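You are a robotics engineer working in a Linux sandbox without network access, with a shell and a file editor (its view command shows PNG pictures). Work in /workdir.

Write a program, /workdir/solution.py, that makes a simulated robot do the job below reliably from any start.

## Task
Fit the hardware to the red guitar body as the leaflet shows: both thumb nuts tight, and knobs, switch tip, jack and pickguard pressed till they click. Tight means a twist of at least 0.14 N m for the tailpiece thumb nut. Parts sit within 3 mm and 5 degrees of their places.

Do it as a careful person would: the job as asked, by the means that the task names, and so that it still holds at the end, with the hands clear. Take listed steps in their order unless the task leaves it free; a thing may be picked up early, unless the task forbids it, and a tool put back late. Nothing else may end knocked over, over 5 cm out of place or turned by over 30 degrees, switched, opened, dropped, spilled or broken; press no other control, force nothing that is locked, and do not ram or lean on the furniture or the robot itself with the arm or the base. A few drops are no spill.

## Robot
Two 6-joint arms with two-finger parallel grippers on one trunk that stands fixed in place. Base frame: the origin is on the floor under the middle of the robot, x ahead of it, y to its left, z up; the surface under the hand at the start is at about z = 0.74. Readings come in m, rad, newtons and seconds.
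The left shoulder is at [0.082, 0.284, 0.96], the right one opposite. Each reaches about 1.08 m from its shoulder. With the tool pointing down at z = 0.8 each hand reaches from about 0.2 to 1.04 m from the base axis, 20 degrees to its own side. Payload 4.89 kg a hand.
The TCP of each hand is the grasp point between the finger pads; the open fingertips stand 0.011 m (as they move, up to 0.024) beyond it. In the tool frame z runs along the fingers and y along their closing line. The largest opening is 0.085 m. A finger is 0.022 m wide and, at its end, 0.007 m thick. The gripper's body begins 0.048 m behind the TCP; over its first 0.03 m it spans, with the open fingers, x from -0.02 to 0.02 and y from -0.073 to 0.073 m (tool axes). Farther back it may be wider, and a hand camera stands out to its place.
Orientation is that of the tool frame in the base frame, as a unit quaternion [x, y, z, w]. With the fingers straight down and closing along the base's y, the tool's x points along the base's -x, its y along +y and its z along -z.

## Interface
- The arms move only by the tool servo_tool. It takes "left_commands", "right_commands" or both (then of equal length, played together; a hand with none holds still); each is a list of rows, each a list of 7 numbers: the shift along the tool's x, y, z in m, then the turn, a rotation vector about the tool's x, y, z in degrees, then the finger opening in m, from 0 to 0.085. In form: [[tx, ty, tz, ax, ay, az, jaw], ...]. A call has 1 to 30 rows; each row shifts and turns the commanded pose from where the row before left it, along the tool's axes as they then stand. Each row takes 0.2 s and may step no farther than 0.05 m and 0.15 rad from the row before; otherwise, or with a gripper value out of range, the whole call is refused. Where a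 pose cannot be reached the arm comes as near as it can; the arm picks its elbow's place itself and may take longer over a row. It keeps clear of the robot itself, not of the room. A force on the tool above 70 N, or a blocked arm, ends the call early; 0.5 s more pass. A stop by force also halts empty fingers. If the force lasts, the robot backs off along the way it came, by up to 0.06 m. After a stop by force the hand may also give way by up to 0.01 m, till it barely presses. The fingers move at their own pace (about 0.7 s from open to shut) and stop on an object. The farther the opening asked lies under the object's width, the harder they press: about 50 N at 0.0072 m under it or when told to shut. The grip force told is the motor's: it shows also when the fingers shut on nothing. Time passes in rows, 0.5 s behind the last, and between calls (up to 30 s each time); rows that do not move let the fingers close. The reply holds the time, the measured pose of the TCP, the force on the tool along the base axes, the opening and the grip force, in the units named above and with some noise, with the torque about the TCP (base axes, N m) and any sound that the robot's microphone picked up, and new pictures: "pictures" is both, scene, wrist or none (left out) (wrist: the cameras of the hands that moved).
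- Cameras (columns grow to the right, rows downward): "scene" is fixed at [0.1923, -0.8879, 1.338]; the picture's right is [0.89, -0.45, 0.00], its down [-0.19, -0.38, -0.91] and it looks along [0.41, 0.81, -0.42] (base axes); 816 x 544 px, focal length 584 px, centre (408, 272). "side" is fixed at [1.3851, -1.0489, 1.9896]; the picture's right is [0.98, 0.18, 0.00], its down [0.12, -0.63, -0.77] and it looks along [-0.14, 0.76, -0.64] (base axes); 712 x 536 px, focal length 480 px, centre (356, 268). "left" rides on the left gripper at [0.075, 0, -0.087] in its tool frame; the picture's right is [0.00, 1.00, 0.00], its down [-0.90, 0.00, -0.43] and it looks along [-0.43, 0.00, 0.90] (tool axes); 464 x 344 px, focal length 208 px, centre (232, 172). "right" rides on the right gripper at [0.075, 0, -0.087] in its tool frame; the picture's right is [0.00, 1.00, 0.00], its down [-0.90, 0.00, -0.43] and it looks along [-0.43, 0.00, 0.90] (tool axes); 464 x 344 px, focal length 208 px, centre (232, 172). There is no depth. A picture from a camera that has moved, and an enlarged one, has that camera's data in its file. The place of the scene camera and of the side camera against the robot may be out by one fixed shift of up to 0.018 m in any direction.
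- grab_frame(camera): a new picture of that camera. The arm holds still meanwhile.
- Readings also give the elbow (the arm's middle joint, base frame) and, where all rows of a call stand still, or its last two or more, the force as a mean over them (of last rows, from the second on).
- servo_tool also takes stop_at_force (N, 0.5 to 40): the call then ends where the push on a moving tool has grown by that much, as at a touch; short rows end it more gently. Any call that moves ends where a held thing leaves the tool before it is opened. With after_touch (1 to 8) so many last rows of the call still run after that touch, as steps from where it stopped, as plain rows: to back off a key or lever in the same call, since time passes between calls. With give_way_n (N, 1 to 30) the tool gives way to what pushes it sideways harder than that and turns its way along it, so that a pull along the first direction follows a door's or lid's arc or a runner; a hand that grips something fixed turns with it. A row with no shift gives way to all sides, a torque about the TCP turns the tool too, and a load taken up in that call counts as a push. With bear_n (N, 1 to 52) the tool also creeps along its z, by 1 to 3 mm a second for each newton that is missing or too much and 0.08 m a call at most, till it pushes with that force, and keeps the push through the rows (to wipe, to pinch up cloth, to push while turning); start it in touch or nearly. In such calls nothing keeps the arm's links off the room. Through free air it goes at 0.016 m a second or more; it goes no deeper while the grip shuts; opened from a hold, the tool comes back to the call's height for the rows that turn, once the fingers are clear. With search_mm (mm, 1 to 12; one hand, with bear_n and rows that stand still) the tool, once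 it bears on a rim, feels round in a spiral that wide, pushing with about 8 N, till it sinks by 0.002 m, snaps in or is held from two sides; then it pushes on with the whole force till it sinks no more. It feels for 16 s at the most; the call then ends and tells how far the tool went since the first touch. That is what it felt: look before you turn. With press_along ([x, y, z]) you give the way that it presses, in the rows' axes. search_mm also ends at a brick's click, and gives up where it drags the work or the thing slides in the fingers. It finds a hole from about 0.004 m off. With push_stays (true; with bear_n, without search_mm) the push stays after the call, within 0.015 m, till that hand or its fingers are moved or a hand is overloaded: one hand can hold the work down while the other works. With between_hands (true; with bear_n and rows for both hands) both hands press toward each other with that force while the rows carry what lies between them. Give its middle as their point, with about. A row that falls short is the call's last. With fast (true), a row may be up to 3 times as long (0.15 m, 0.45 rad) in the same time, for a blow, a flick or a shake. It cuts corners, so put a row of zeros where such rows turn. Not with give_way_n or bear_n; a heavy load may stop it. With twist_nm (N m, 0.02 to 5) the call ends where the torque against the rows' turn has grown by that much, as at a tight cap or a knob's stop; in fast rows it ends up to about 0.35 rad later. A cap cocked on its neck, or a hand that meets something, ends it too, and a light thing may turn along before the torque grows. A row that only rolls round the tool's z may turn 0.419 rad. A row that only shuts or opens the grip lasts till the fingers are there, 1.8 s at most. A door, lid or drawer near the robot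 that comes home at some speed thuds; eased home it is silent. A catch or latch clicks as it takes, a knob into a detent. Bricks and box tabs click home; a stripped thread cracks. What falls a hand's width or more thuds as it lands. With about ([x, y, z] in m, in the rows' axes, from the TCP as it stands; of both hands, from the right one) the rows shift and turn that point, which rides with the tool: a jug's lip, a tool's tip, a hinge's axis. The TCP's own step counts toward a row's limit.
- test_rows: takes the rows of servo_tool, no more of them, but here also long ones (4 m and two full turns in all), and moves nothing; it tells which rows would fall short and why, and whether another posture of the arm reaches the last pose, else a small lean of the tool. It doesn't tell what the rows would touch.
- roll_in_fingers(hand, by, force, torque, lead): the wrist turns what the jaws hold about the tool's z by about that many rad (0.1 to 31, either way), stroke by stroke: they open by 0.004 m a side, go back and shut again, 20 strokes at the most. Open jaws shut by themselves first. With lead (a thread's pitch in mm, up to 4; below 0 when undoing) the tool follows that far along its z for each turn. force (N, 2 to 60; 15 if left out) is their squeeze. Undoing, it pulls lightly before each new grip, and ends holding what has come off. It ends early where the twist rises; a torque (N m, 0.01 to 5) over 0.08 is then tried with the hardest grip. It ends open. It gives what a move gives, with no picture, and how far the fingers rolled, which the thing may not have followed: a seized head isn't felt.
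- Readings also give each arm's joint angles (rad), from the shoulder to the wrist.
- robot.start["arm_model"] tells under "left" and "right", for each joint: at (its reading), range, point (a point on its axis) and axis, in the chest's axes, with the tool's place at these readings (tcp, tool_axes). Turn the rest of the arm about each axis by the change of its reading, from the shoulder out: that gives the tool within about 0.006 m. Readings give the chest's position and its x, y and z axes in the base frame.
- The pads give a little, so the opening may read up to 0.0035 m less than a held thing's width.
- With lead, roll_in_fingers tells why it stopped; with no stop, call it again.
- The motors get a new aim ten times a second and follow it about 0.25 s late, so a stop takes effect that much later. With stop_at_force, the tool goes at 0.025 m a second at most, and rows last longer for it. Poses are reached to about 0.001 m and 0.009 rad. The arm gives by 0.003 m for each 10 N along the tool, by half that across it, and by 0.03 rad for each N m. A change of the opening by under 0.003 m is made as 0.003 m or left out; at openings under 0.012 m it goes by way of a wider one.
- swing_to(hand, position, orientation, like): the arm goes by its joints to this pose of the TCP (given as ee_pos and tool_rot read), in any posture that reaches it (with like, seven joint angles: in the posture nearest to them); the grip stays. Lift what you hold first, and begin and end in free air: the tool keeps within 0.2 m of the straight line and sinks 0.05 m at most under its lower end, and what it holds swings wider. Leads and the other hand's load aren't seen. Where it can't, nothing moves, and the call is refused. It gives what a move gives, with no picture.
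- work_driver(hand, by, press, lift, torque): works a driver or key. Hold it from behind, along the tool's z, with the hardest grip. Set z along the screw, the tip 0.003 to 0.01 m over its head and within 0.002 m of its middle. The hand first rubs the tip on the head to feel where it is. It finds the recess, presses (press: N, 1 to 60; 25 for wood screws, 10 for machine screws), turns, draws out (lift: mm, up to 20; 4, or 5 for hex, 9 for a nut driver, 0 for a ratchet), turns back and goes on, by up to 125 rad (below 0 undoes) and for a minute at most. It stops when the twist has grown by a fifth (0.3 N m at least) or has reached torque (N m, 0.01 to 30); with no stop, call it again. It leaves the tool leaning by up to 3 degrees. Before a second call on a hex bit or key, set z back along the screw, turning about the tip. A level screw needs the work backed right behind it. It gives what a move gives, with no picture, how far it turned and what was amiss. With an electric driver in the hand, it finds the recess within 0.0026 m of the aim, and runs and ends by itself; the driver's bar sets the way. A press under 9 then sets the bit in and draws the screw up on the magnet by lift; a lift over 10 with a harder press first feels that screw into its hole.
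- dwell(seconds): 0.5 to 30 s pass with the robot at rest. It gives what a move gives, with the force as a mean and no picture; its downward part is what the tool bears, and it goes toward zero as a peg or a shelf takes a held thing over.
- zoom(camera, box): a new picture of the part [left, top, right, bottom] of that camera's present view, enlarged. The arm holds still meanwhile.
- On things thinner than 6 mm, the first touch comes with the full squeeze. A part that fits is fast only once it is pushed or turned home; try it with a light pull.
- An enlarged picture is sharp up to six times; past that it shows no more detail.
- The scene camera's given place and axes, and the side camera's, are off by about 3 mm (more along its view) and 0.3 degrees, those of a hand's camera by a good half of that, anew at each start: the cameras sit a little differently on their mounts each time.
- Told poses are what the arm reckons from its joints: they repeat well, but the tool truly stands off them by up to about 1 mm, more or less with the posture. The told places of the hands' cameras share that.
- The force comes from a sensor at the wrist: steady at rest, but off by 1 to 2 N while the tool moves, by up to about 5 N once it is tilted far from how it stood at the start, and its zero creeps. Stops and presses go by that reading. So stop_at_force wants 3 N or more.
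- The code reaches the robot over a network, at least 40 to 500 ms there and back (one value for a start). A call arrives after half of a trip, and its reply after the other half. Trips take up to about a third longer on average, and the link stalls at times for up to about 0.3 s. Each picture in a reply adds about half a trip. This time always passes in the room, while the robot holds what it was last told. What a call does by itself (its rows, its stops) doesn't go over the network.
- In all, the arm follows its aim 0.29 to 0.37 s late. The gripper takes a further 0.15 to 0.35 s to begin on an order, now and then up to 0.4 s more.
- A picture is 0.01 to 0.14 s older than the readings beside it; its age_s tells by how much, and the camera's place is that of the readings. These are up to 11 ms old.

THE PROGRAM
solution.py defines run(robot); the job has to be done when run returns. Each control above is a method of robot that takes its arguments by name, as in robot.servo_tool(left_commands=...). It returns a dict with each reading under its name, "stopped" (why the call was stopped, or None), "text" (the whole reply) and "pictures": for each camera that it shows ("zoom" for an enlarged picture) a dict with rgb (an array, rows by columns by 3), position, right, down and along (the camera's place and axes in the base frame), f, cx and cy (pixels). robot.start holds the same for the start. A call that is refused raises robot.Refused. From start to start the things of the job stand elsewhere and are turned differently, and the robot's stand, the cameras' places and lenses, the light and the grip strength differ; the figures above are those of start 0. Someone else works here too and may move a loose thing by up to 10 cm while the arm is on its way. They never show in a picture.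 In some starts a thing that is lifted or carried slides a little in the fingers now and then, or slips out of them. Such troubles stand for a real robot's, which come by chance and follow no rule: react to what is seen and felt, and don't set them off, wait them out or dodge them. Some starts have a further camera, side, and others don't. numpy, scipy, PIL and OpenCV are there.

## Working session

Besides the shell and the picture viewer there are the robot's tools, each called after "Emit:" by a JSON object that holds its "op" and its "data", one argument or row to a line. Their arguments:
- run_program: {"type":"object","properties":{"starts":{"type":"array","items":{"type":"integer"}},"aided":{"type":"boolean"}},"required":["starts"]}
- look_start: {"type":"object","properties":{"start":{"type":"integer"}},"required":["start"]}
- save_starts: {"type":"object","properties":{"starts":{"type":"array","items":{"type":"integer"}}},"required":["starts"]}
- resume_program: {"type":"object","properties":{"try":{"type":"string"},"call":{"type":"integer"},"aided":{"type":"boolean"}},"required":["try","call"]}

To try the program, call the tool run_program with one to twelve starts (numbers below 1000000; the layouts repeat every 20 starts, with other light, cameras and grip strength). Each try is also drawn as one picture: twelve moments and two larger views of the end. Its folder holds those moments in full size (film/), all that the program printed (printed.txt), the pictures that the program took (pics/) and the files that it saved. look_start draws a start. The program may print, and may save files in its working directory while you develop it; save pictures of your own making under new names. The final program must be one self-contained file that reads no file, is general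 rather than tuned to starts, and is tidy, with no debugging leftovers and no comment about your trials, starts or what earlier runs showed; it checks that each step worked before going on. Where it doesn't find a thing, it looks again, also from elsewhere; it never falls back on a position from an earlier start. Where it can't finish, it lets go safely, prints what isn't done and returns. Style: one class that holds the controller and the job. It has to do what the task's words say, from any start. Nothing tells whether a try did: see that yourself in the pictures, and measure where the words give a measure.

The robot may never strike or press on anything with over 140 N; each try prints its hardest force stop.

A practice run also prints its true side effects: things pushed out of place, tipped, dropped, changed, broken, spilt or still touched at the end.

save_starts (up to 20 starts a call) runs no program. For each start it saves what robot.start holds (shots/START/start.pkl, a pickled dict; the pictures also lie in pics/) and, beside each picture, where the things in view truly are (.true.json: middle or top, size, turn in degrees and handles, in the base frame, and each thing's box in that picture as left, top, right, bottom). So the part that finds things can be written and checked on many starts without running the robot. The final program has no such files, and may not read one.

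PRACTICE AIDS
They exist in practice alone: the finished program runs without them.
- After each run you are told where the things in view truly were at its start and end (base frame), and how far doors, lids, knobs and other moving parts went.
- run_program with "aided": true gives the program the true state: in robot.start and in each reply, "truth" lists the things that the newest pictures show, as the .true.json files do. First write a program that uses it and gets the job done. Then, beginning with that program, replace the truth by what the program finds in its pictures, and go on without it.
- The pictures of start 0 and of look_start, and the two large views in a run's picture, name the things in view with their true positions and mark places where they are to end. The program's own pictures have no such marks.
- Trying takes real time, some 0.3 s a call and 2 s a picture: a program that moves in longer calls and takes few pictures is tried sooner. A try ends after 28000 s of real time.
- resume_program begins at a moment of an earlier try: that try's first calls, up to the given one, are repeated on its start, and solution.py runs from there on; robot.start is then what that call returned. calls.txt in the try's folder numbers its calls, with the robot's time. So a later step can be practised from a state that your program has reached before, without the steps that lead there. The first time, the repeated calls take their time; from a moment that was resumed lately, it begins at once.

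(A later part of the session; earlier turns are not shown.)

```bash
cd /workdir && cat src/g_plan.py
```

```text
    # ------------------------------------------------------------ the room on the table

    @staticmethod
    def cells(points):
        """The terrain map's rows and columns, one a millimetre, under these points."""
        index = np.rint((np.asarray(points)[..., :2] - MAP_CORNER) / MM).astype(int).clip(0, MAP_SIZE - 1)
        return index[..., 0], index[..., 1]

    def map_ground(self):
        """Maps the heights of table, board and body, also with their edges drawn in and pushed out a little."""
        level = self.bench[2, 3]
        ground = np.full(MAP_SIZE, level + TABLE_LEVEL, np.float32)
        slabs = [(self.bench, BOARD_OUTLINE, BOARD_LEVEL)]
        slabs += [(self.bench, outline, BOARD_LEVEL + height * MM) for outline, height in FIXTURES]
        for pose, outline, top in slabs + [(self.body, BODY_OUTLINE, 0.0)]:
            rows, columns = self.cells(place(pose, at_height(outline, 0) * MM))
            cv2.fillPoly(ground, [np.c_[columns, rows].astype(np.int32)], float(level + top))
        limits = [grow(ground, np.ones((5, 5), np.uint8)) for grow in (cv2.erode, cv2.dilate)]
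        self.terrain = SimpleNamespace(ground=ground, ground_limits=limits)

    def map_terrain(self, without=None):
        """Maps the height of all that is known on the table, but for one part."""
        fittings = self.body_on_map()
        clouds = [*self.clutter.values(), place(fittings, self.body_skin)]
        clouds += [place(part.pose, part.kind.skin) for part in self.loose if part is not without]
        clouds += [place(fittings @ step.fitted, step.kind.skin) for step in self.steps if step.fitted is not None]
        points, terrain = np.vstack(clouds), self.terrain
        things = np.zeros(MAP_SIZE, np.float32)
        np.maximum.at(things, self.cells(points), points[:, 2].astype(np.float32))
        heights = np.maximum(things, terrain.ground)
        terrain.things, terrain.near, terrain.wide, terrain.far = (
            cv2.dilate(layer, np.ones((size, size), np.uint8))
            for layer, size in ((things, 3), (heights, 3), (heights, 7), (heights, 19)))

    def body_on_map(self):
        return shifted(self.body, (self.bench[2, 3] - self.body[2, 3]) * UP)

    def height_over(self, heights, poses, points):
        """For each pose, how far the lowest of the points placed by it lies above a map."""
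        lows = []
        for first in range(0, len(poses), 500):
            some = poses[first:first + 500]
            world = points @ some[:, :3, :3].transpose(0, 2, 1) + some[:, None, :3, 3]
            lows.append((world[..., 2] - heights[self.cells(world)]).min(axis=1))
        return np.concatenate(lows)

    def room(self, tools, opening, wide=False):
        """The clearance under the hand at each tool pose."""
        fingers, rest = hand_points(opening)
        return np.minimum(self.height_over(self.terrain.wide if wide else self.terrain.near, tools, fingers),
                          self.height_over(self.terrain.far, tools, rest) - 3 * MM)

    def room_on_way(self, hand, tools):
        """The clearance of the hand and its load in passing, with an allowance for parts not seen yet."""
        held = self.held[hand]
        points = np.vstack(hand_points(held.width if held else max(self.jaw[hand], self.opening(hand))))
        if held:
            points = np.vstack([points, place(held.pose, held.kind.skin[::4])])
        return self.height_over(np.maximum(self.terrain.far, self.bench[2, 3] - 0.01), tools, points)

    def way_is_free(self, tool, opening, direction):
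        tools = np.array([shifted(tool, direction * far) for far in (0.005, 0.012, 0.022, 0.04)])
        return self.room(tools, opening).min() > 0

    def can_reach(self, hand, *tools):
        for tool in tools:
            key = (hand, *np.rint(tool[:3, 3] / 0.008), *np.rint(tool[:3, ::2].ravel() / 0.06))
            if key not in self.reachable:
                self.reachable[key] = self.solve(hand, tool) is not None
            if not self.reachable[key]:
                return False
        return True

    def can_take(self, hand, tool, spread):
        """Whether the hand can come up to this grip along its fingers, and lift from there."""
        back = -tool[:3, 2]
        return (self.can_reach(hand, tool, shifted(tool, 0.04 * back), shifted(tool, 0.05 * UP))
                and self.way_is_free(tool, spread, back))

    # ------------------------------------------------------------ choosing grips

    @staticmethod
    def lean_cost(tools):
        lean = np.degrees(np.arccos(np.clip(-tools[..., 2, 2], -1, 1)))
        return np.where(lean < 62, lean / 25 + (lean / 45) ** 4, np.inf)

    def yaw_cost(self, hand, tools):
        """Favours the camera on the robot's side of the hand."""
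        outward = unit((tools[..., :3, 3] - self.shoulder(hand))[..., :2])
        return 0.4 * (1 + (tools[..., :2, 0] * outward).sum(axis=-1))

    def pick_options(self, part):
        """The grips for which there is room round the part: their indices, tool poses, openings and costs."""
        grips = part.kind.grips
        gap = self.height_over(self.terrain.ground, part.pose[None], part.kind.skin)[0]
        tools = shifted(part.pose, -gap * UP if abs(gap) < 3 * MM else 0) @ grips.approach
        costs = grips.cost + self.lean_cost(tools)
        spreads = np.zeros(len(costs))
        sizes = np.c_[grips.width, grips.span].round(3)
        for width, span in np.unique(sizes, axis=0):
            index = np.flatnonzero((sizes == (width, span)).all(axis=1) & np.isfinite(costs))
            if len(index):
                pads = np.vstack([lattice(*box, 1.0) for box in hand_boxes(width)[:4]])
                index = index[self.height_over(self.terrain.ground, tools[index], pads) > 0.4 * MM]
            for extra, wide, cost in ((14, True, 0), (8, True, 0.7), (8, False, 2), (4, False, 4)):
                if len(index):
                    free = self.room(tools[index], span + extra * MM, wide) > 0.4 * MM
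                    spreads[index[free]] = span + extra * MM
                    costs[index[free]] += cost
                    index = index[~free]
        for tool in self.tried_grips:
            alike = (np.einsum("nij,ij->n", tools[:, :3, :3], tool[:3, :3]) > 2.9)
            costs[alike & (np.linalg.norm(tools[:, :3, 3] - tool[:3, 3], axis=1) < 0.012)] += 3
        index = np.flatnonzero(spreads)
        return index, tools[index], spreads[index], costs[index]

    def seat_of(self, step):
        """Where the step's part belongs, in the body's axes; knobs and tip go by the plate as it was fitted."""
        plate = next(other for other in self.steps if other.kind.name == "control plate")
        if step.kind.name in ("knob", "switch tip") and plate.fitted is not None:
            return plate.fitted @ inverse(plate.seat) @ step.seat
        return step.seat

    def seating(self, hand, step, grip, width):
        """The best way round to seat a part held by this grip: (cost, turn, way left at release), or None."""
        kind = step.kind
        spins = [turn("z", around) for around in range(0, 360, 15)] if kind.round else [np.eye(3)]
        turns = np.array([frame(rotation=one @ other) for one in spins for other in kind.turns])
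        tools = self.body_on_map() @ self.seat_of(step) @ turns @ grip
        costs = self.lean_cost(tools) + self.yaw_cost(hand, tools)
        if kind.screws:
            centred = np.linalg.norm(inverse(grip)[:2, 3]) < 1.5 * MM
            costs[(tools[:, 2, 2] > -np.cos(np.radians(4))) | (not centred)] = np.inf
        index = np.flatnonzero(np.isfinite(costs))
        if not len(index):
            return None
        short = np.maximum(0.5 * MM - self.room(tools[index], width + 6 * MM), 0)
        cramped = self.room(tools[index], width + 6 * MM, True) + short < 0
        costs = costs[index] + short / (2 * MM) + 2 * cramped
        for k in np.argsort(costs):
            tool = tools[index[k]]
            if short[k] < 0.35 * kind.entry * MM and self.can_reach(hand, tool, shifted(tool, 0.04 * UP)):
                return SimpleNamespace(cost=costs[k], turn=turns[index[k]], short=short[k])
        return None

    def attitudes(self, kind, grips, widths, lying):
        """For each grip the best way to set the part down: its pose over a floor at z = 0, and the cost.

        The part ends upright or, if lying is set, on its side. It may be let go
        leaning a little, or just above the floor, where the fingers need the room.
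        """
        ups = [UP, -UP][:1 + (kind.name == "thumb nut")]
        if lying:
            sides = unit(np.cross(grips[:, :3, 1], UP)) if kind.round else np.array([0.0, 1, 0])
            ups = [sides, -sides]
        corners = np.vstack([lattice(*box, 1.0) for box in hand_boxes(np.median(widths) + 4 * MM)])
        corners[32:] += 0.006 * np.sign(corners[32:]) * [1, 1, 0]
        best = np.full(len(grips), np.inf), np.tile(np.eye(4), (len(grips), 1, 1))
        for up, lean in itertools.product(ups, range(0, kind.steady + 1, 10)):
            up = np.broadcast_to(up, (len(grips), 3))
            toward = unit(-grips[:, :3, 2] + up * (up * grips[:, :3, 2]).sum(axis=1, keepdims=True) + 1e-6)
            z = unit(up * np.cos(np.radians(lean)) + toward * np.sin(np.radians(lean)))
            x = unit(np.cross(grips[:, :3, 1], z))
            poses = np.tile(np.eye(4), (len(grips), 1, 1))
            poses[:, :3, :3] = np.stack([x, np.cross(z, x), z], axis=1)
            poses[:, 2, 3] = -(z @ kind.corners.T).min(axis=1)
            tools = poses @ grips
            drop = np.maximum(0.8 * MM - (tools[:, 2, :3] @ corners.T).min(axis=1) - tools[:, 2, 3], 0)
            poses[:, 2, 3] += drop
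            costs = self.lean_cost(tools) + 2 * lean / kind.steady + np.where(drop < 0.012, drop / (1.2 * MM), np.inf)
            better = costs < best[0]
            best[0][better], best[1][better] = costs[better], poses[better]
        return best

    def landing_spots(self, hand, point, step):
        """Free places on the board, best first, from which a hand can take the part on to its seat."""
        spots = place(self.bench, at_height(lattice((-370, -165), (390, 125), 15), BOARD_LEVEL / MM) * MM)
        even = np.abs(self.terrain.near - spots[0, 2]) < 1 * MM
        space = cv2.distanceTransform(even.astype(np.uint8), cv2.DIST_L2, 5)[self.cells(spots)] * MM
        within = {one: np.linalg.norm((np.vstack([spots, (self.body @ step.seat)[:3, 3]]) - self.shoulder(one))[:, :2],
                                      axis=1) < UPRIGHT_REACH for one in HANDS}
        onward = np.any([within[one][:-1] & within[one][-1] for one in HANDS], axis=0)
        costs = np.linalg.norm(spots - point, axis=1) + 12 * np.maximum(0.05 - space, 0)
        costs += 2.0 * ~onward + 1.0 * ~within[hand][:-1]
        chosen = []
        for k in np.argsort(costs):
            if space[k] > 0.022 and all(np.linalg.norm(spots[k] - other) > 0.04 for other in chosen):
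                chosen.append(spots[k])
        return chosen[:6]

    def landing(self, hand, kind, spots, attitude, grip, width, drop=1.5 * MM):
        """The part's pose for letting it go at the first spot and turn that suit, or None."""
        skin = kind.skin[::3]
        for spot in spots:
            poses = np.array([frame(spot, self.bench[:3, :3] @ turn("z", around)) @ attitude
                              for around in range(0, 360, 15)])
            rise = np.maximum(-self.height_over(self.terrain.near, poses, skin),
                              0.5 * MM - self.room(poses @ grip, width + 6 * MM, True)).clip(0)
            under = self.terrain.ground[self.cells(skin @ poses[:, :3, :3].transpose(0, 2, 1) + spot)]
            free = (rise < drop) & (under.min(axis=1) > spot[2] - 1 * MM)
            poses[:, 2, 3] += rise
            tools = poses @ grip
            for k in np.argsort(self.yaw_cost(hand, tools) + rise / (2 * MM)):
                if free[k] and self.can_take(hand, tools[k], width + 6 * MM):
                    return poses[k]
        return None

    @staticmethod
    def hands_clash(giver, width, taker, spread, margin=3 * MM):
        """Whether the hands would touch as one comes up to the part and the other draws back from it."""
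        boxes, points = hand_boxes(width + 8 * MM), np.vstack(hand_points(spread))
        between = inverse(giver) @ taker
        poses = [between @ frame(shift) for shift in [(0, 0, 0), (0, 0, -0.02), *TAKER_LOOKS]]
        poses += [shifted(between, (0, 0, back)) for back in (0.02, 0.05)]
        return any(in_boxes(place(pose, points), boxes, margin).any() for pose in poses)

    def meeting(self, giver, kind, spots, grips, widths):
        """The part's pose, low over a free spot, in which both hands reach their grips from their own sides."""
        up = -unit(grips[0][:3, 2] + grips[1][:3, 2])
        left = unit(grips[1][:3, 2] - grips[0][:3, 2]) * SIDE[giver]
        for spot, yaw, tilt in itertools.product(spots, (0, 25, -25), (0, 15, -15)):
            pose = frame(spot, turn("z", yaw) @ turn("y", tilt) @ np.array([np.cross(left, up), left, up]))
            rooms = [self.room((pose @ grip)[None], width + 0.025, True)[0] for grip, width in zip(grips, widths)]
            pose[2, 3] += 0.018 - min(*rooms, self.height_over(self.terrain.far, pose[None], kind.skin[::4])[0])
            ways = [[pose @ grip @ frame((0, 0, -back)) for back in (0, 0.12)] for grip in grips]
            if pose[2, 3] < spot[2] + 0.1 and self.can_reach(giver, *ways[0]) and self.can_reach(OTHER[giver], *ways[1]):
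                return pose
        return None

    def passing(self, giver, step, grip, width, spots):
        """The other hand's best grip for taking the held part over in the air and seating it, or None."""
        kind, taker = step.kind, OTHER[giver]
        grips = kind.grips
        apart = np.degrees(np.arccos(np.clip(grips.pose[:, :3, 2] @ grip[:3, 2], -1, 1)))
        costs = grips.cost + self.lean_cost(grips.pose) + np.maximum(apart - 90, 0) / 20
        costs[(apart < 60) | (apart > 135) | (grips.width < THIN)] = np.inf
        best = None
        for k in np.argsort(costs)[:1500]:
            if not np.isfinite(costs[k]) or (best and costs[k] >= best.cost):
                break
            spread = grips.width[k] + 14 * MM
            key = (kind.name, taker, k)
            if key not in self.seatings:
                self.seatings[key] = self.seating(taker, step, grips.pose[k], grips.width[k])
            seating = self.seatings[key]
            if seating is None or self.hands_clash(grip, width, grips.pose[k], spread):
                continue
            cost = costs[k] + seating.cost - self.lean_cost(grips.pose[k])
            if best is None or cost < best.cost:
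                pose = self.meeting(giver, kind, spots, (grip, grips.pose[k]), (width, grips.width[k]))
                if pose is not None:
                    best = SimpleNamespace(cost=cost, aim="seat", pose=pose, grip=grips.pose[k],
                                           approach=grips.pose[k], width=grips.width[k], spread=spread)
        return best

    def plan(self, part, step, favoured=None):
        """Chooses hand and grip: straight to the seat if that goes well, else to the board or to the other hand.

        Returns None if the part can't be taken where it lies.
        """
        self.map_terrain(without=part)
        kind, self.seatings = part.kind, {}
        index, tools, spreads, costs = self.pick_options(part)
        grips, widths = kind.grips.pose[index], kind.grips.width[index]
        if not len(index):
            return None
        onward = {"seat": np.min([self.lean_cost(frame(rotation=one) @ grips) for one in kind.turns], axis=0)}
        attitudes, detour = {}, DETOUR + 2 * self.detours
        aims = [] if kind.name == "pickguard" else ["upright"]
        if kind.round and not kind.screws and part.pose[2, 2] < -0.5:
            aims.append("lying")
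        for aim in aims:
            cost, attitudes[aim] = self.attitudes(kind, grips, widths, aim == "lying")
            onward[aim] = cost + detour + 2 * DETOUR * (aim == "lying")
        if not kind.round:
            onward["pass"] = np.full(len(grips), detour + 2.0)
        best = SimpleNamespace(cost=np.inf)
        for aim, hand in itertools.product(onward, HANDS):
            distance = np.linalg.norm(tools[:, :3, 3] - self.shoulder(hand), axis=1)
            bounds = costs + onward[aim] + self.yaw_cost(hand, tools) + 3 * distance - 2 * (hand == favoured)
            spots, tried = None if aim == "seat" else self.landing_spots(hand, part.pose[:3, 3], step), 0
            for k in np.argsort(bounds)[:3000]:
                if bounds[k] >= best.cost or tried > (600 if aim == "seat" else 40):
                    break
                if not self.can_take(hand, tools[k], spreads[k]):
                    continue
                tried += 1
                if aim == "seat":
                    seating = self.seating(hand, step, grips[k], widths[k])
                    cost = bounds[k] - onward[aim][k] + seating.cost if seating else np.inf
                elif aim == "pass":
                    passing = self.passing(hand, step, grips[k], widths[k], spots)
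                    cost = bounds[k] + passing.cost - 2 if passing else np.inf
                else:
                    pose = self.landing(hand, kind, spots, attitudes[aim][k], grips[k], widths[k])
                    cost = np.inf if pose is None else bounds[k]
                if cost < best.cost:
                    best = SimpleNamespace(cost=cost, aim=aim, hand=hand, grip=grips[k], width=widths[k],
                                           approach=kind.grips.approach[index[k]], spread=spreads[k])
        return best if np.isfinite(best.cost) else None

    def taking_cost(self, kind, pose):
        """The cost of the best grip that either hand can get on a part that lies so."""
        _, tools, spreads, costs = self.pick_options(SimpleNamespace(kind=kind, pose=pose))
        return next((costs[k] for k in np.argsort(costs)[:300]
                     if any(self.can_take(hand, tools[k], spreads[k]) for hand in HANDS)), 30)

    def pushing(self, hand, part, shift):
        """The tool's pose, just behind the part, from which the shut fingers can push it by shift, or None."""
        middle, points = part.pose[:3, 3], place(part.pose, part.kind.skin[::2])
        heading = heading_of(middle - self.shoulder(hand))
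        for tilt, yaw, roll in itertools.product((0, 15, 30, 45), (0, 30, -30, 60, -60), (0, 90, -90, 180)):
            axes = pointing_down(heading + yaw, tilt) @ turn("z", roll)
            tool = frame(middle - fingertip_reach(0) * axes[:, 2], axes)
            while in_boxes(place(inverse(tool), points), hand_boxes(0), 3 * MM).any():
                tool = shifted(tool, -shift / 20)
            way = np.array([shifted(tool, share * shift) for share in np.linspace(0, 1, 9)])
            if self.room(way, 0).min() > 0.5 * MM and self.can_reach(hand, tool, way[-1], shifted(tool, 0.04 * UP)):
                return tool
        return None

    def plan_push(self, part):
        """The hand, its first pose and the shift of a push that leaves the part easier to take."""
        self.map_terrain(without=part)
        points, options = place(part.pose, part.kind.skin), []
        for shift in (turn("z", around) @ (PUSH, 0, 0) for around in range(0, 360, 20)):
            way = points + np.linspace(0, 1, 9)[:, None, None] * shift
            caught = (way[..., 2] < self.terrain.near[self.cells(way)] - 2.5 * MM).sum(axis=1)
            offset = (part.pose[:3, 3] + shift - self.bench[:3, 3])[:2]
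            if caught.max() <= caught[0] + 2 and (np.abs(offset) < (0.26, 0.5)).all():
                cost = self.taking_cost(part.kind, shifted(part.pose, shift))
                options.append((cost + 10 * np.linalg.norm(offset), shift))
        nearest = self.nearest_hand(part.pose[:3, 3])
        for _, shift in sorted(options, key=lambda option: option[0]):
            for hand in (nearest, OTHER[nearest]):
                tool = self.pushing(hand, part, shift)
                if tool is not None:
                    return hand, tool, shift
        raise RuntimeError(f"no way found to get at the {part.kind.name}")
```

```bash
cd /workdir && sed -n 1,270p src/h_steps.py
```

```text
    # ------------------------------------------------------------ looking about

    def station(self, hand, eye, axes):
        """The tool's pose that puts its camera at the eye."""
        return frame(eye - axes @ self.mount[hand][:3, 3], axes)

    def whole_picture(self, hand):
        return self.zoom(hand, np.r_[0, 0, self.camera(hand, np.eye(4)).size])

    def overview(self, hand, attempt):
        """Calibrates the hand's camera and takes a picture of the table from high up."""
        eye = np.array([0.56 + 0.03 * (attempt % 3), (0.17 + 0.03 * attempt) * SIDE[hand], TABLE_HEIGHT + 0.43])
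        tool = self.station(hand, eye, pointing_down(-12 * SIDE[hand], 14))
        self.go(hand, self.line(self.tool(hand), tool, 0.04), rest=3)
        self.calibrated[hand] = self.calibrated[hand] or self.calibrate(hand)
        return self.whole_picture(hand)

    def take_bearings(self):
        """Finds the body, the board and the leaflet's stand; tells whether they are there."""
        for attempt in range(6):
            with contextlib.suppress(*TROUBLES):
                views = [self.overview(hand, attempt) for hand in HANDS]
                if all(self.calibrated.values()) and self.find_body(views) and self.find_bench(views):
                    return True
        return False

    def side_of(self, point):
        return HANDS[int(point[1] < self.bench[1, 3])]

    def scan(self, hand):
        """Pictures of that hand's half of the table from four stations, a little different ones each time."""
        self.use(hand)
        self.jaw[hand] = OPEN
        shift = 0.03 * np.sin(np.array([2.4, -1.1]) * self.scans[hand])
        self.scans[hand] += 1
        width, height = self.camera(hand, np.eye(4)).size
        stations = []
        for out, ahead, tilt in ((0.19, -0.17, 0), (0.19, -0.07, 9), (0.33, -0.07, 9), (0.33, -0.17, 0)):
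            eye = self.bench[:3, 3] + (ahead + shift[1], out * SIDE[hand] + shift[0], 0.32)
            self.travel(hand, self.station(hand, eye, pointing_down(0, tilt)), 0.03)
            stations.append([self.zoom(hand, np.array([u, v, u + 0.345, v + 0.345]) * [width, height, width, height])
                             for u, v in itertools.product((0, 0.3275, 0.655), (0, 0.26))])
        return stations

    def survey(self):
        """Searches anew those halves of the table on which something may have changed."""
        self.search({hand: self.scan(hand) for hand in HANDS if hand in self.stale})
        self.stale.clear()

    def search(self, stations):
        spots = self.bench[:3, 3] + at_height(lattice((-0.26, -0.54), (0.3, 0.54), 0.04), BOARD_LEVEL + 0.008)
        halves = {hand: spots[(spots[:, 1] - self.bench[1, 3]) * SIDE[hand] > -0.03] for hand in stations}
        self.sightings = [one for one in self.sightings if self.side_of(one.pose[:3, 3]) not in stations
                          or (one.sure and self.on_body(one.pose[:3, 3]))]
        self.find_parts(sum(stations.values(), []), np.unique(np.vstack(list(halves.values())), axis=0))
        for hand in stations:
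            self.clutter[hand] = self.find_cords(stations[hand], halves[hand])
        self.map_terrain()

    def viewpoints(self, hand, target, height, offsets):
        """Tool poses, all turned alike, that put the camera at these offsets (outward, sideways) over the target."""
        heading = heading_of(target - self.shoulder(hand))
        for back, tilt, rise in ((0, 0, 0), (0.04, 10, 0), (0.08, 20, 0), (0, 0, 0.05), (0.12, 28, 0.02),
                                 (0.16, 34, 0.04), (0.16, 20, 0.1), (0.24, 35, 0.1)):
            eyes = [target + turn("z", heading) @ (out - back, side, height + rise) for out, side in offsets]
            tools = np.array([self.station(hand, eye, pointing_down(heading, tilt)) for eye in eyes])
            if self.room(tools, OPEN, True).min() > 0.02 and self.can_reach(hand, *tools):
                return tools
        raise RuntimeError(f"the {hand} hand has no view of that place")

    def look_round(self, hand, target, *radii):
        """Pictures of a place from three sides, enlarged to each radius."""
        self.use(hand)
        self.jaw[hand] = OPEN
        self.map_terrain()
        views = []
        for tool in self.viewpoints(hand, target, 0.18, ((0.0, 0.075), (-0.085, 0), (0.0, -0.075))):
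            self.travel(hand, tool)
            views += [self.zoom_on(hand, target + radius * SIGHTS) for radius in radii]
        return views

    def nearest_hand(self, point):
        return min(HANDS, key=lambda hand: np.linalg.norm(point - self.shoulder(hand)))

    def note(self, kind, pose):
        """Enters a part whose place is known."""
        self.sightings.append(SimpleNamespace(kind=kind, pose=pose, share=1.0, rating=1.0, sure=True))
        self.assign()

    def forget(self, part):
        """Drops a sighting, and those that lost to it at its place."""
        outline = cKDTree(place(part.pose, part.kind.skin)[:, :2])
        self.sightings = [one for one in self.sightings if one is not part and (
            any(one is other for other in self.loose) or outline.query(one.pose[:2, 3])[0] > 4 * MM)]
        self.assign()

    def lose(self, kind, point):
        """Notes that a part has gone from a place, so that the table round it is searched again."""
        self.lost = SimpleNamespace(kind=kind, point=point)
        self.stale |= {self.side_of(point + (0, aside, 0)) for aside in (-0.08, 0.08)}

    def recognise(self, part, views, spread):
        """The best credible sighting of a loose part in close views of its place, or None."""
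        kind, point = part.kind, part.pose[:3, 3]
        seen = self.identify(kind, [[view] for view in views], point, spread)
        if seen and not (seen.rating > 0.12 - 0.04 * self.vain_searches and self.is_vacant(kind, seen.pose, 6 * MM)):
            seen = None
        again = self.rate(kind, self.fit(kind.model, part.pose, views), views)
        needed = (seen.share if seen else 0.48) + (-0.03 if self.on_body(point) else 0.1)
        return again if part.rating > CLEAR and again.share > needed else seen

    def inspect(self, part):
        """Measures a loose part from close by and returns the hand that looked."""
        kind, point = part.kind, part.pose[:3, 3]
        hand, seen = self.nearest_hand(point), None
        for spread in (0, 0.024):
            views = self.look_round(hand, point, kind.radius + 0.008 + spread)
            self.map_terrain(without=part)
            seen = max(filter(None, (seen, self.recognise(part, views, spread))), default=None, key=self.weight)
            if seen.share > GOOD_FIT if seen else part.rating < CLEAR:
                break
        if seen is None:
            self.sightings = [one for one in self.sightings if one is not part]
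            self.assign()
            if part.rating > CLEAR:
                self.lose(kind, point)
            else:
                self.mistaken.append((kind, point))
            raise RuntimeError(f"the {kind.name} is not where it was expected")
        part.pose, part.rating, part.sure = self.fit(kind.model, seen.pose, views, (1, 0.6, 0.4)), 1.0, True
        return hand

    def choose_part(self, step):
        """A loose part for this step, the one that lies best; searches the table where that is called for."""
        if self.stale:
            self.survey()
        parts = [part for part in self.loose if part.kind is step.kind]
        if parts:
            return min(parts, key=self.awkwardness)
        self.vain_searches += 1
        self.stale = set(HANDS)
        if self.vain_searches % 2 == 0:
            self.mistaken.clear()
            step.placed, step.hand = self.seat_of(step), self.nearest_hand((self.body @ step.seat)[:3, 3])
        raise RuntimeError(f"no {step.kind.name} is in sight")

    def awkwardness(self, part):
        """Prefers the part that was seen clearly and stands upright, near the robot and clear of others."""
        point = part.pose[:3, 3]
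        upright = max((part.pose[:3, :3] @ same)[2, 2] for same in part.kind.turns)
        gap = min((np.linalg.norm(other.pose[:3, 3] - point) - other.kind.radius
                   for other in self.loose if other is not part), default=1)
        return point[0] - upright + 10 * max(0.04 - gap, 0) + 0.3 * self.tries_at(part) - 5 * min(part.rating, CLEAR)

    def tries_at(self, part):
        return sum(np.linalg.norm(tool[:3, 3] - part.pose[:3, 3]) < part.kind.radius + 0.02 for tool in self.tried_grips)

    def assembly(self, without=None):
        """The edge model of the body with all that is fitted to it."""
        pieces = body_drawing()
        for step in self.steps:
            if step.fitted is not None and step is not without:
                pieces += [placed(piece, step.fitted[:3, :3], step.fitted[:3, 3] / MM) for piece in step.kind.drawing]
        return edge_model(pieces, 2.0)

    def refit_body(self, views, without=None):
        """Measures the body anew in these pictures."""
        model, seeds, spreads = self.assembly(without), [levelled(self.body)], (3, 3, 1, 0.04, 0.04, 1)
        share, pose = self.best_fit(model, seeds, views, (3, 2, 1.2, 0.8, 0.5), spreads)
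        if share < 0.75:
            seeds += [shifted(seeds[0], shift) for shift in lattice((-0.004, -0.004, 0), (0.004, 0.004, 0), 1.0)]
            share, pose = self.best_fit(model, seeds, views, (5, 3, 2, 1.2, 0.8, 0.5), spreads)
        self.body_doubted = share < 0.4
        if self.body_doubted:
            raise RuntimeError("the body is not where it was expected")
        self.body = pose

    def locate_body(self, hand, near):
        """Measures the body round a place on it, from where the hand now holds a part."""
        held, views = self.held[hand], []
        for side in (-1, 1):
            middle = near + self.tool(hand)[:3, :3] @ (0.02, 0.045 * side, 0)
            views.append(self.zoom_on(hand, middle + lattice((-0.05, -0.05, 0), (0.05, 0.05, 0), 1.0)))
            views[-1].blockers += [moved(views[-1].tool @ held.pose, shape) for shape in held.kind.model.solids.values()]
        self.refit_body(views)

    def look_for_body(self, hand):
        """Finds the body again from above."""
        self.use(hand)
        views = []
        for tool in self.viewpoints(hand, self.body[:3, 3], 0.32, ((-0.1, 0.08), (-0.1, -0.08))):
            self.travel(hand, tool, 0.03)
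            views.append(self.whole_picture(hand))
        if not self.find_body(views):
            raise RuntimeError("the body is not in sight")
        self.body_doubted = False
        self.map_ground()
        self.map_terrain()

    # ------------------------------------------------------------ taking and setting down

    def pick(self, part, plan):
        """Grasps the part, after a last look from just behind the grip, and lifts it."""
        hand, kind = plan.hand, part.kind
        self.use(hand)
        self.map_terrain()
        self.jaw[hand] = min(plan.spread + 0.012, OPEN)
        goal = part.pose @ plan.approach
        self.tried_grips.append(goal)
        self.travel(hand, goal @ frame((0, 0, -0.04)), 6 * MM)
        self.servo(hand, [], rest=2)
        view = self.zoom_on(hand, place(part.pose, kind.corners), 10 * MM)
        sight = aligning(UP, unit(part.pose[:3, 3] - view.pose[:3, 3]))
        pose = self.fit(kind.model, part.pose, [view], prior=(part.pose, sight, (3, 3, 0.4, 1.5, 1.5, 4)))
        if self.agreement(kind.model, pose, [view])[0] < 0.36:
            raise RuntimeError(f"the {kind.name} is no longer where it was")
        part.pose = pose
        self.grasp(hand, kind, pose, plan)
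        self.forget(part)
        if self.feel(hand, shifted(self.tool(hand), 0.035 * UP), 12, 5 * MM) and not self.is_empty(hand):
            self.servo(hand, self.line(self.tool(hand), pose @ plan.approach, 2 * MM), rest=1)
            self.let_go(hand)
            self.note(kind, pose)
            raise RuntimeError(f"the {kind.name} is stuck")
        self.measure_held(hand)

    def grasp(self, hand, kind, pose, plan):
        """Brings the open fingers up to a part and shuts them on it."""
        goal = pose @ plan.approach
        self.jaw[hand] = plan.spread
        self.settle(hand, goal @ frame((0, 0, -0.022)))
        if not self.feel(hand, goal, 5, 1.5 * MM):
            self.settle(hand, goal)
        elif self.missed(hand, goal) < 3 * MM:
            self.servo(hand, [shifted(self.tool(hand), 0.6 * MM * UP)], rest=2)
        if self.missed(hand, goal) < 3.6 * MM:
            self.set_jaw(hand, 0.0)
        if self.jaw[hand] or not -4.5 * MM < self.opening(hand) - plan.width < 5 * MM:
            self.set_jaw(hand, plan.spread)
            self.withdraw(hand)
            raise RuntimeError(f"the fingers missed the {kind.name}")
        grip = inverse(plan.grip) @ plan.approach @ inverse(self.tool(hand)) @ pose
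        grip[1, 3] = inverse(plan.grip)[1, 3]
        self.held[hand] = SimpleNamespace(kind=kind, pose=grip, width=plan.width, aim=plan.aim, share=0.0, tries=0,
                                          gone=False)

    def push(self, part):
        """Pushes a part that can't be taken where it lies a little way with the shut fingers."""
        self.tried_grips.append(part.pose)
        hand, tool, shift = self.plan_push(part)
        self.detours += 1
        self.use(hand)
        self.map_terrain()
        self.set_jaw(hand, 0.0)
        self.travel(hand, shifted(tool, 0.03 * UP), 6 * MM)
        if not self.feel(hand, tool, 5, 2 * MM):
            self.feel(hand, shifted(tool, shift), 8, 2 * MM)
            gone = (self.tool(hand) - tool)[:3, 3] @ unit(shift)
            part.pose = shifted(part.pose, max(gone - 4 * MM, 0) * unit(shift))
            self.glide(hand, shifted(self.tool(hand), -3 * MM * unit(shift)))
        self.glide(hand, shifted(self.tool(hand), 0.04 * UP), 0.01)

    def pass_over(self, giver, step):
        """Gives the held part to the other hand, low over the board; tells whether there was a way to."""
        held, taker = self.held[giver], OTHER[giver]
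        spots = self.landing_spots(giver, self.tool(giver)[:3, 3], step)
        plan = self.passing(giver, step, inverse(held.pose), held.width, spots)
        held.tries += 1
        if plan is None:
```

```bash
cd /workdir && sed -n 271,500p src/h_steps.py; cat src/i_job.py src/z_run.py
```

```text
            return False
        self.detours += 1
        self.travel(giver, plan.pose @ inverse(held.pose), 6 * MM)
        self.measure_held(giver)
        try:
            pose = self.measure_offered(giver, plan)
            held.pose = inverse(self.tool(giver)) @ pose
            if self.hands_clash(inverse(held.pose), held.width, plan.grip, plan.spread, 0.5 * MM):
                raise RuntimeError(f"the {held.kind.name} has slid in the fingers")
            self.grasp(taker, held.kind, pose, plan)
            self.let_go(giver)
        finally:
            idle = giver if self.held[taker] else taker
            self.withdraw(idle, 0.08, 0.02)
            self.park(idle)
        self.measure_held(taker)
        return True

    def measure_offered(self, giver, plan):
        """The pose of the part in the giver's fingers, as the other hand sees it in coming up."""
        held, taker = self.held[giver], OTHER[giver]
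        kind, pose, views = held.kind, self.tool(giver) @ held.pose, []
        self.jaw[taker] = min(plan.spread + 0.012, OPEN)
        self.travel(taker, pose @ plan.grip @ frame((0, 0, -0.12)))
        for shift in TAKER_LOOKS:
            self.settle(taker, pose @ plan.grip @ frame(shift))
            views.append(self.zoom_on(taker, place(pose, kind.corners), 12 * MM))
            views[-1].blockers += self.hand_shapes(giver, self.tool(giver))
        seeds = [self.tool(giver) @ slid for slid in self.slides(held, (0, 6, -6), (0, 6), (0, 10, -10))]
        share, pose = self.best_fit(kind.model, seeds, views, (6, 4, 2.5, 1.6, 1, 0.6, 0.4))
        if share < 0.45:
            raise RuntimeError(f"the {kind.name} is not to be seen in the other hand")
        return pose

    @staticmethod
    def slides(held, sideways, outward, leans):
        """The poses that the held part takes in sliding between the pads by these millimetres and degrees."""
        pads = frame((0, 0, fingertip_reach(held.width) - 4 * MM))
        return [pads @ frame((x * MM, 0, z * MM), turn("y", lean)) @ inverse(pads) @ held.pose
                for x, z, lean in itertools.product(sideways, outward, leans)]

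    def withdraw(self, hand, distance=0.035, pace=7 * MM):
        """Draws the empty fingers back along the tool."""
        goal = shifted(self.tool(hand), -distance * self.tool(hand)[:3, 2])
        for _ in range(2):
            if not self.servo(hand, self.line(self.tool(hand), goal, pace))["stopped"]:
                break

    def let_go(self, hand):
        """Opens the fingers just enough and draws them back."""
        self.ease_off(hand)
        self.set_jaw(hand, max(self.held[hand].width, self.opening(hand)) + 6 * MM)
        self.held[hand] = None
        self.withdraw(hand)

    def is_empty(self, hand):
        held = self.held[hand]
        return self.opening(hand) < 3 * MM if held.width > THIN else held.gone

    def measure_held(self, hand):
        """Finds how the part sits in the fingers; tells whether it has slid since it was last seen."""
        held, tool = self.held[hand], self.tool(hand)
        if self.is_empty(hand):
            raise RuntimeError(f"the {held.kind.name} slipped out of the fingers")
        if held.width < THIN:
            return False
        model = held.kind.model
        view = self.zoom_on(hand, place(tool @ held.pose, held.kind.corners), 9 * MM)
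        back = inverse(view.tool)
        view.pose, view.blockers = back @ view.pose, [moved(back, shape) for shape in view.blockers]
        reaches = (1.6, 1, 0.6, 0.4, 0.3)
        share, pose = self.best_fit(model, [held.pose], [view], reaches, (0.8, 0.4, 0.5, 1, 1.5, 1))
        if share < max(held.share - 0.07, 0.65):
            seeds = self.slides(held, (0, 3, -3, 6, -6), (0, 4), (0, 8, -8, 18, -18))
            slid = self.best_fit(model, seeds, [view], reaches, (2, 0.5, 1.5, 2, 6, 2))
            if slid[0] > share + 0.05 + 15 * np.linalg.norm(slid[1][:3, 3] - pose[:3, 3]):
                share, pose = slid
        change = np.linalg.norm(place(pose, held.kind.corners) - place(held.pose, held.kind.corners), axis=1).max()
        held.pose, held.share = pose, share
        return change > 1.2 * MM

    def set_down(self, hand, step):
        """Sets the held part on the board, as nearly upright as the grip allows."""
        held = self.held[hand]
        self.map_terrain()
        self.detours, step.placed = self.detours + 1, None
        for _ in range(3):
            pose = self.landing_for(hand, step)
            above = shifted(pose, 0.012 * UP) @ inverse(held.pose)
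            self.travel(hand, above, 6 * MM)
            self.settle(hand, above)
            if not self.measure_held(hand):
                break
        goal = pose @ inverse(held.pose)
        gap = self.height_over(self.terrain.ground, pose[None], held.kind.skin)[0]
        if self.feel(hand, shifted(goal, -2 * MM * UP) if gap < 0.8 * MM else goal, 4):
            self.servo(hand, [shifted(self.tool(hand), 0.3 * MM * UP)], rest=1)
        pose = self.tool(hand) @ held.pose
        self.let_go(hand)
        self.note(held.kind, pose)

    def landing_for(self, hand, step):
        """The pose in which to let the held part go."""
        held = self.held[hand]
        grip = inverse(held.pose)
        now = self.tool(hand) @ held.pose
        spots = self.landing_spots(hand, now[:3, 3], step)
        for lying in ((True, False) if held.aim == "lying" else (False, True))[:1 + held.kind.round]:
            cost, attitude = self.attitudes(held.kind, grip[None], [held.width], lying)
            pose = self.landing(hand, held.kind, spots, attitude[0], grip, held.width) if np.isfinite(cost[0]) else None
            if pose is not None:
                return pose
        attitude = frame(rotation=self.bench[:3, :3].T @ now[:3, :3])
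        attitude[2, 3] = -place(attitude, held.kind.corners)[:, 2].min()
        pose = self.landing(hand, held.kind, spots, attitude, grip, held.width, 0.02)
        if pose is None:
            raise RuntimeError(f"no place found to set the {held.kind.name} down")
        return pose

    # ------------------------------------------------------------ seating the parts

    def line_up(self, hand, step):
        """Holds the part just over its seat; returns its seated pose, or None if this grip can't seat it."""
        held, kind = self.held[hand], step.kind
        self.map_terrain()
        for _ in range(4):
            seating = self.seating(hand, step, inverse(held.pose), held.width)
            if seating is None:
                return None
            seat = self.seat_of(step) @ seating.turn
            above = shifted(self.body @ seat, (kind.entry + 10) * MM * UP) @ inverse(held.pose)
            self.travel(hand, above, 6 * MM)
            step.placed, step.hand, step.fast = seat, hand, False
            self.settle(hand, above)
            self.locate_body(hand, (self.body @ seat)[:3, 3])
            if not self.measure_held(hand):
                self.settle(hand, shifted(self.body @ seat, (kind.entry + 3) * MM * UP) @ inverse(held.pose))
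                return self.body @ seat
        raise RuntimeError(f"the {kind.name} keeps sliding in the fingers")

    def insert(self, hand, step):
        """Lowers the held part onto its seat, feels it in and lets go; tells whether the grip allowed that."""
        held, kind = self.held[hand], step.kind
        held.tries += 1
        seat = self.line_up(hand, step)
        if seat is None:
            return False
        goal = seat @ inverse(held.pose)
        for force in (6,) if kind.screws else (6, 12):
            self.feel(hand, shifted(goal, -4 * MM * UP), force)
            entered = self.tool(hand)[2, 3] - goal[2, 3] < kind.entry / 2 * MM
            if self.is_empty(hand):
                raise RuntimeError(f"the {kind.name} slipped out of the fingers")
            if entered:
                break
        if kind.screws:
            step.fast = self.screw_down(hand)
        elif kind.clicks or not entered:
            self.bear_down(hand, 45 if kind.clicks else 10, **({} if entered else {"search_mm": 3}))
        self.let_go(hand)
        return True

    def screw_down(self, hand):
        """Turns the nut between the fingers; tells whether it came tight."""
        for _ in range(5):
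            reply = self.call("roll_in_fingers", hand=hand, by=12, force=15, torque=NUT_TORQUE, lead=1.0)
            self.jaw[hand] = self.opening(hand)
            if "rose to the torque" in reply["text"]:
                return True
        return False

    def reach_down(self, hand, point, opening, tilts):
        """Brings the fingertips to just above a point and returns the tool's pose for them to be there."""
        self.use(hand)
        self.map_terrain()
        self.jaw[hand] = opening
        heading = heading_of(point - self.shoulder(hand))
        axes = [pointing_down(heading + yaw, tilt) for tilt in tilts for yaw in (0, 30, -30, 60, -60, 90, -90)]
        tools = np.array([frame(point - fingertip_reach(opening) * one[:, 2], one) for one in axes])
        rooms = self.room(tools, opening)
        for tool, room in zip(tools, rooms):
            if room > min(0, rooms.max()) - 0.5 * MM and self.can_reach(hand, tool):
                self.travel(hand, shifted(tool, 0.022 * UP), 6 * MM)
                self.settle(hand, shifted(tool, 0.012 * UP))
                return tool
        raise RuntimeError(f"the {hand} hand cannot get at that place")

    def press(self, hand, point):
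        """Pushes down on a point with the shut fingers."""
        tool = self.reach_down(hand, point, 0.0, (0, 10, 20))
        self.feel(hand, shifted(tool, -4 * MM * UP), 5)
        self.bear_down(hand, 52)
        self.withdraw(hand)

    def tighten(self, hand, point, jammed):
        """Takes hold of a nut on its stud and screws it down, first backing it off if it has jammed."""
        self.feel(hand, self.reach_down(hand, point - 2 * MM * UP, 0.031, (0,)), 5)
        if jammed:
            self.call("roll_in_fingers", hand=hand, by=-6, force=30, torque=2 * NUT_TORQUE, lead=-1.0)
        tight = self.screw_down(hand)
        self.set_jaw(hand, 0.031)
        self.withdraw(hand)
        return tight

    def among_fittings(self, step, views):
        """Copies of the pictures in which the body and the other steps' parts hide what lies behind them."""
        others = [moved(self.body, shape) for shape in [*self.assembly(without=step).solids.values(), self.slab]]
        return [SimpleNamespace(**{**vars(view), "blockers": view.blockers + others}) for view in views]

    def fit_on_seat(self, kind, seat, views):
        """The best (share, pose) for a part that sits on this seat, or has stuck on its way in."""
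        reaches = (2.5, 1.5, 1, 0.6, 0.4)
        home = self.best_fit(kind.model, [seat], views, reaches, (2, 2, 1, 0.5, 0.5, 3))
        seeds = [shifted(seat, rise * MM * UP) for rise in np.arange(-1.5, kind.entry + 3, 1.5)]
        stuck = self.best_fit(kind.model, seeds, views, reaches, (3, 3, 3, 3, 3, 3))
        return stuck if stuck[0] > home[0] + 0.03 else home

    def examine(self, step):
        """Looks at a seat and returns the pose of the part on it, in the body's axes, or None."""
        kind = step.kind
        views = self.look_round(step.hand, (self.body @ step.placed)[:3, 3], 0.075, kind.radius + 0.005)
        self.refit_body(views[::2], without=step)
        views = self.among_fittings(step, views[1::2])
        share, pose = self.fit_on_seat(kind, self.body @ step.placed, views)
        return inverse(self.body) @ pose if share > 0.45 and self.has_colour(kind, pose, views) else None

    # ------------------------------------------------------------ the job

    def offsets(self, step, pose):
        """How far a pose lies from the step's seat: sideways, upward and in degrees."""
        seat = self.seat_of(step)
        shift = pose[:3, 3] - seat[:3, 3]
        turned = [seat[:3, :3] @ same for same in step.kind.turns]
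        if step.kind.round:
            lean = min(angle(pose[:3, 2], one[:, 2]) for one in turned)
        else:
            lean = min(np.degrees(np.linalg.norm(rotvec(one.T @ pose[:3, :3]))) for one in turned)
        return np.linalg.norm(shift[:2]), shift[2], lean

    def sits_right(self, step, pose):
        aside, above, lean = self.offsets(step, pose)
        return aside < 2 * MM and above < 1.8 * MM and lean < 4.5

    def drive_home(self, step, pose):
        """Screws a nut down, or presses a part till it clicks."""
        if step.kind.screws:
            step.fast = self.tighten(step.hand, pose[:3, 3], jammed=step.fast)
            return
        for point in step.kind.press_points:
            self.press(step.hand, place(pose, point))
            if step.fast:
                return

    def finish(self, step):
        """Checks what lies on the step's seat and drives it home; a part that sits badly is noted as loose."""
        kind = step.kind
        for tries_left in (3, 2, 1, 0):
            pose = self.examine(step)
            if pose is None:
                self.lose(kind, (self.body @ step.placed)[:3, 3])
                step.placed = None
                raise RuntimeError(f"the {kind.name} is not on its seat")
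            aside, above, lean = self.offsets(step, pose)
            step.fast |= not kind.screws and (not kind.clicks or (tries_left < 2 and above < 0.7 * MM))
            if step.fast and self.sits_right(step, pose):
                step.fitted = pose
                return
            entered = aside < 2.5 * MM and lean < 12 and above < (kind.entry - 2.5 * kind.clicks) * MM
            if not (tries_left and entered and (kind.clicks or kind.screws)):
                break
            self.drive_home(step, self.body @ pose)
        step.placed = None
        self.note(kind, self.body @ pose)
        raise RuntimeError(f"the {kind.name} does not sit right")

    def holder(self):
        return next((hand for hand in HANDS if self.held[hand]), None)

    def advance(self, step):
        """Takes the step's part one move on: into the fingers, the other hand, onto the board or onto its seat."""
        hand = self.holder()
        if self.body_doubted:
            self.look_for_body(hand or HANDS[0])
        elif hand:
            held = self.held[hand]
            onward = {"seat": self.insert, "pass": self.pass_over}.get(held.aim)
            if not (onward and held.tries < 2 and onward(hand, step)):
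                self.set_down(hand, step)
        elif step.placed is not None:
            self.finish(step)
        else:
            part = self.choose_part(step)
            plan = self.plan(part, step, self.inspect(part))
            if plan and (self.tries_at(part) % 6 < 5 or self.on_body(part.pose[:3, 3])):
                self.pick(part, plan)
            else:
                self.push(part)
        return step.fitted is not None

    def recover(self):
        """After trouble: notes a part that has left the fingers, and gets the hands into free air."""
        for hand in HANDS:
            held, tool = self.held[hand], self.tool(hand)
            if held:
                self.set_jaw(hand, 0.0)
                if self.is_empty(hand):
                    self.held[hand] = None
                    self.lose(held.kind, tool[:3, 3])
            if self.room_on_way(hand, tool[None])[0] < 0.015:
                self.servo(hand, self.line(tool, shifted(tool, 0.03 * UP), 6 * MM), rest=1)

    def persist(self, action, *arguments):
        """Repeats an action, recovering from its troubles, till it tells that it is done or hope is gone."""
        troubles = self.vain_searches = self.detours = 0
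        while troubles + self.detours < 24 and self.vain_searches < 5:
            try:
                if action(*arguments):
                    return True
            except TROUBLES as trouble:
                troubles += 1
                self.report(trouble)
                with contextlib.suppress(*TROUBLES):
                    self.recover()
        return False

    @staticmethod
    def report(trouble):
        print(f"Trying again: {trouble}.")

    def open_steps(self):
        return [step for step in self.steps if step.fitted is None]

    def fit_all(self):
        return all(self.persist(self.advance, step) for step in self.open_steps())

    def review(self):
        """Looks the guitar over, half by half, and reopens each step whose part is no longer in its place."""
        if self.body_doubted:
            self.look_for_body(HANDS[0])
        for side in (1, -1):
            middle = place(self.body, (0.068 * side - 0.012, -0.025, 0))
            views = self.look_round(self.nearest_hand(middle), middle, 0.085)
            self.refit_body(views)
            for step in self.steps:
                if step.fitted is not None and (step.seat[0, 3] + 0.012) * side > 0 and not self.is_there(step, views):
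                    step.placed, step.fitted = step.fitted, None
        return True

    def is_there(self, step, views):
        share, pose = self.fit_on_seat(step.kind, self.body @ step.fitted, self.among_fittings(step, views))
        return step.fast and share > 0.5 and self.sits_right(step, inverse(self.body) @ pose)

    def stand_clear(self):
        """Sets down what is still held and takes both hands out of the way."""
        if self.holder():
            self.set_down(self.holder(), self.open_steps()[0])
        for hand in HANDS:
            self.park(hand)
        return True

    def work(self):
        if self.take_bearings():
            for _ in range(3):
                if self.open_steps() and self.fit_all():
                    self.persist(self.review)
            self.persist(self.stand_clear)
        undone = ", ".join(step.kind.name for step in self.open_steps())
        print(f"Not fitted: {undone}." if undone else "All the hardware is fitted.")


def run(robot):
    GuitarJob(robot).work()
```

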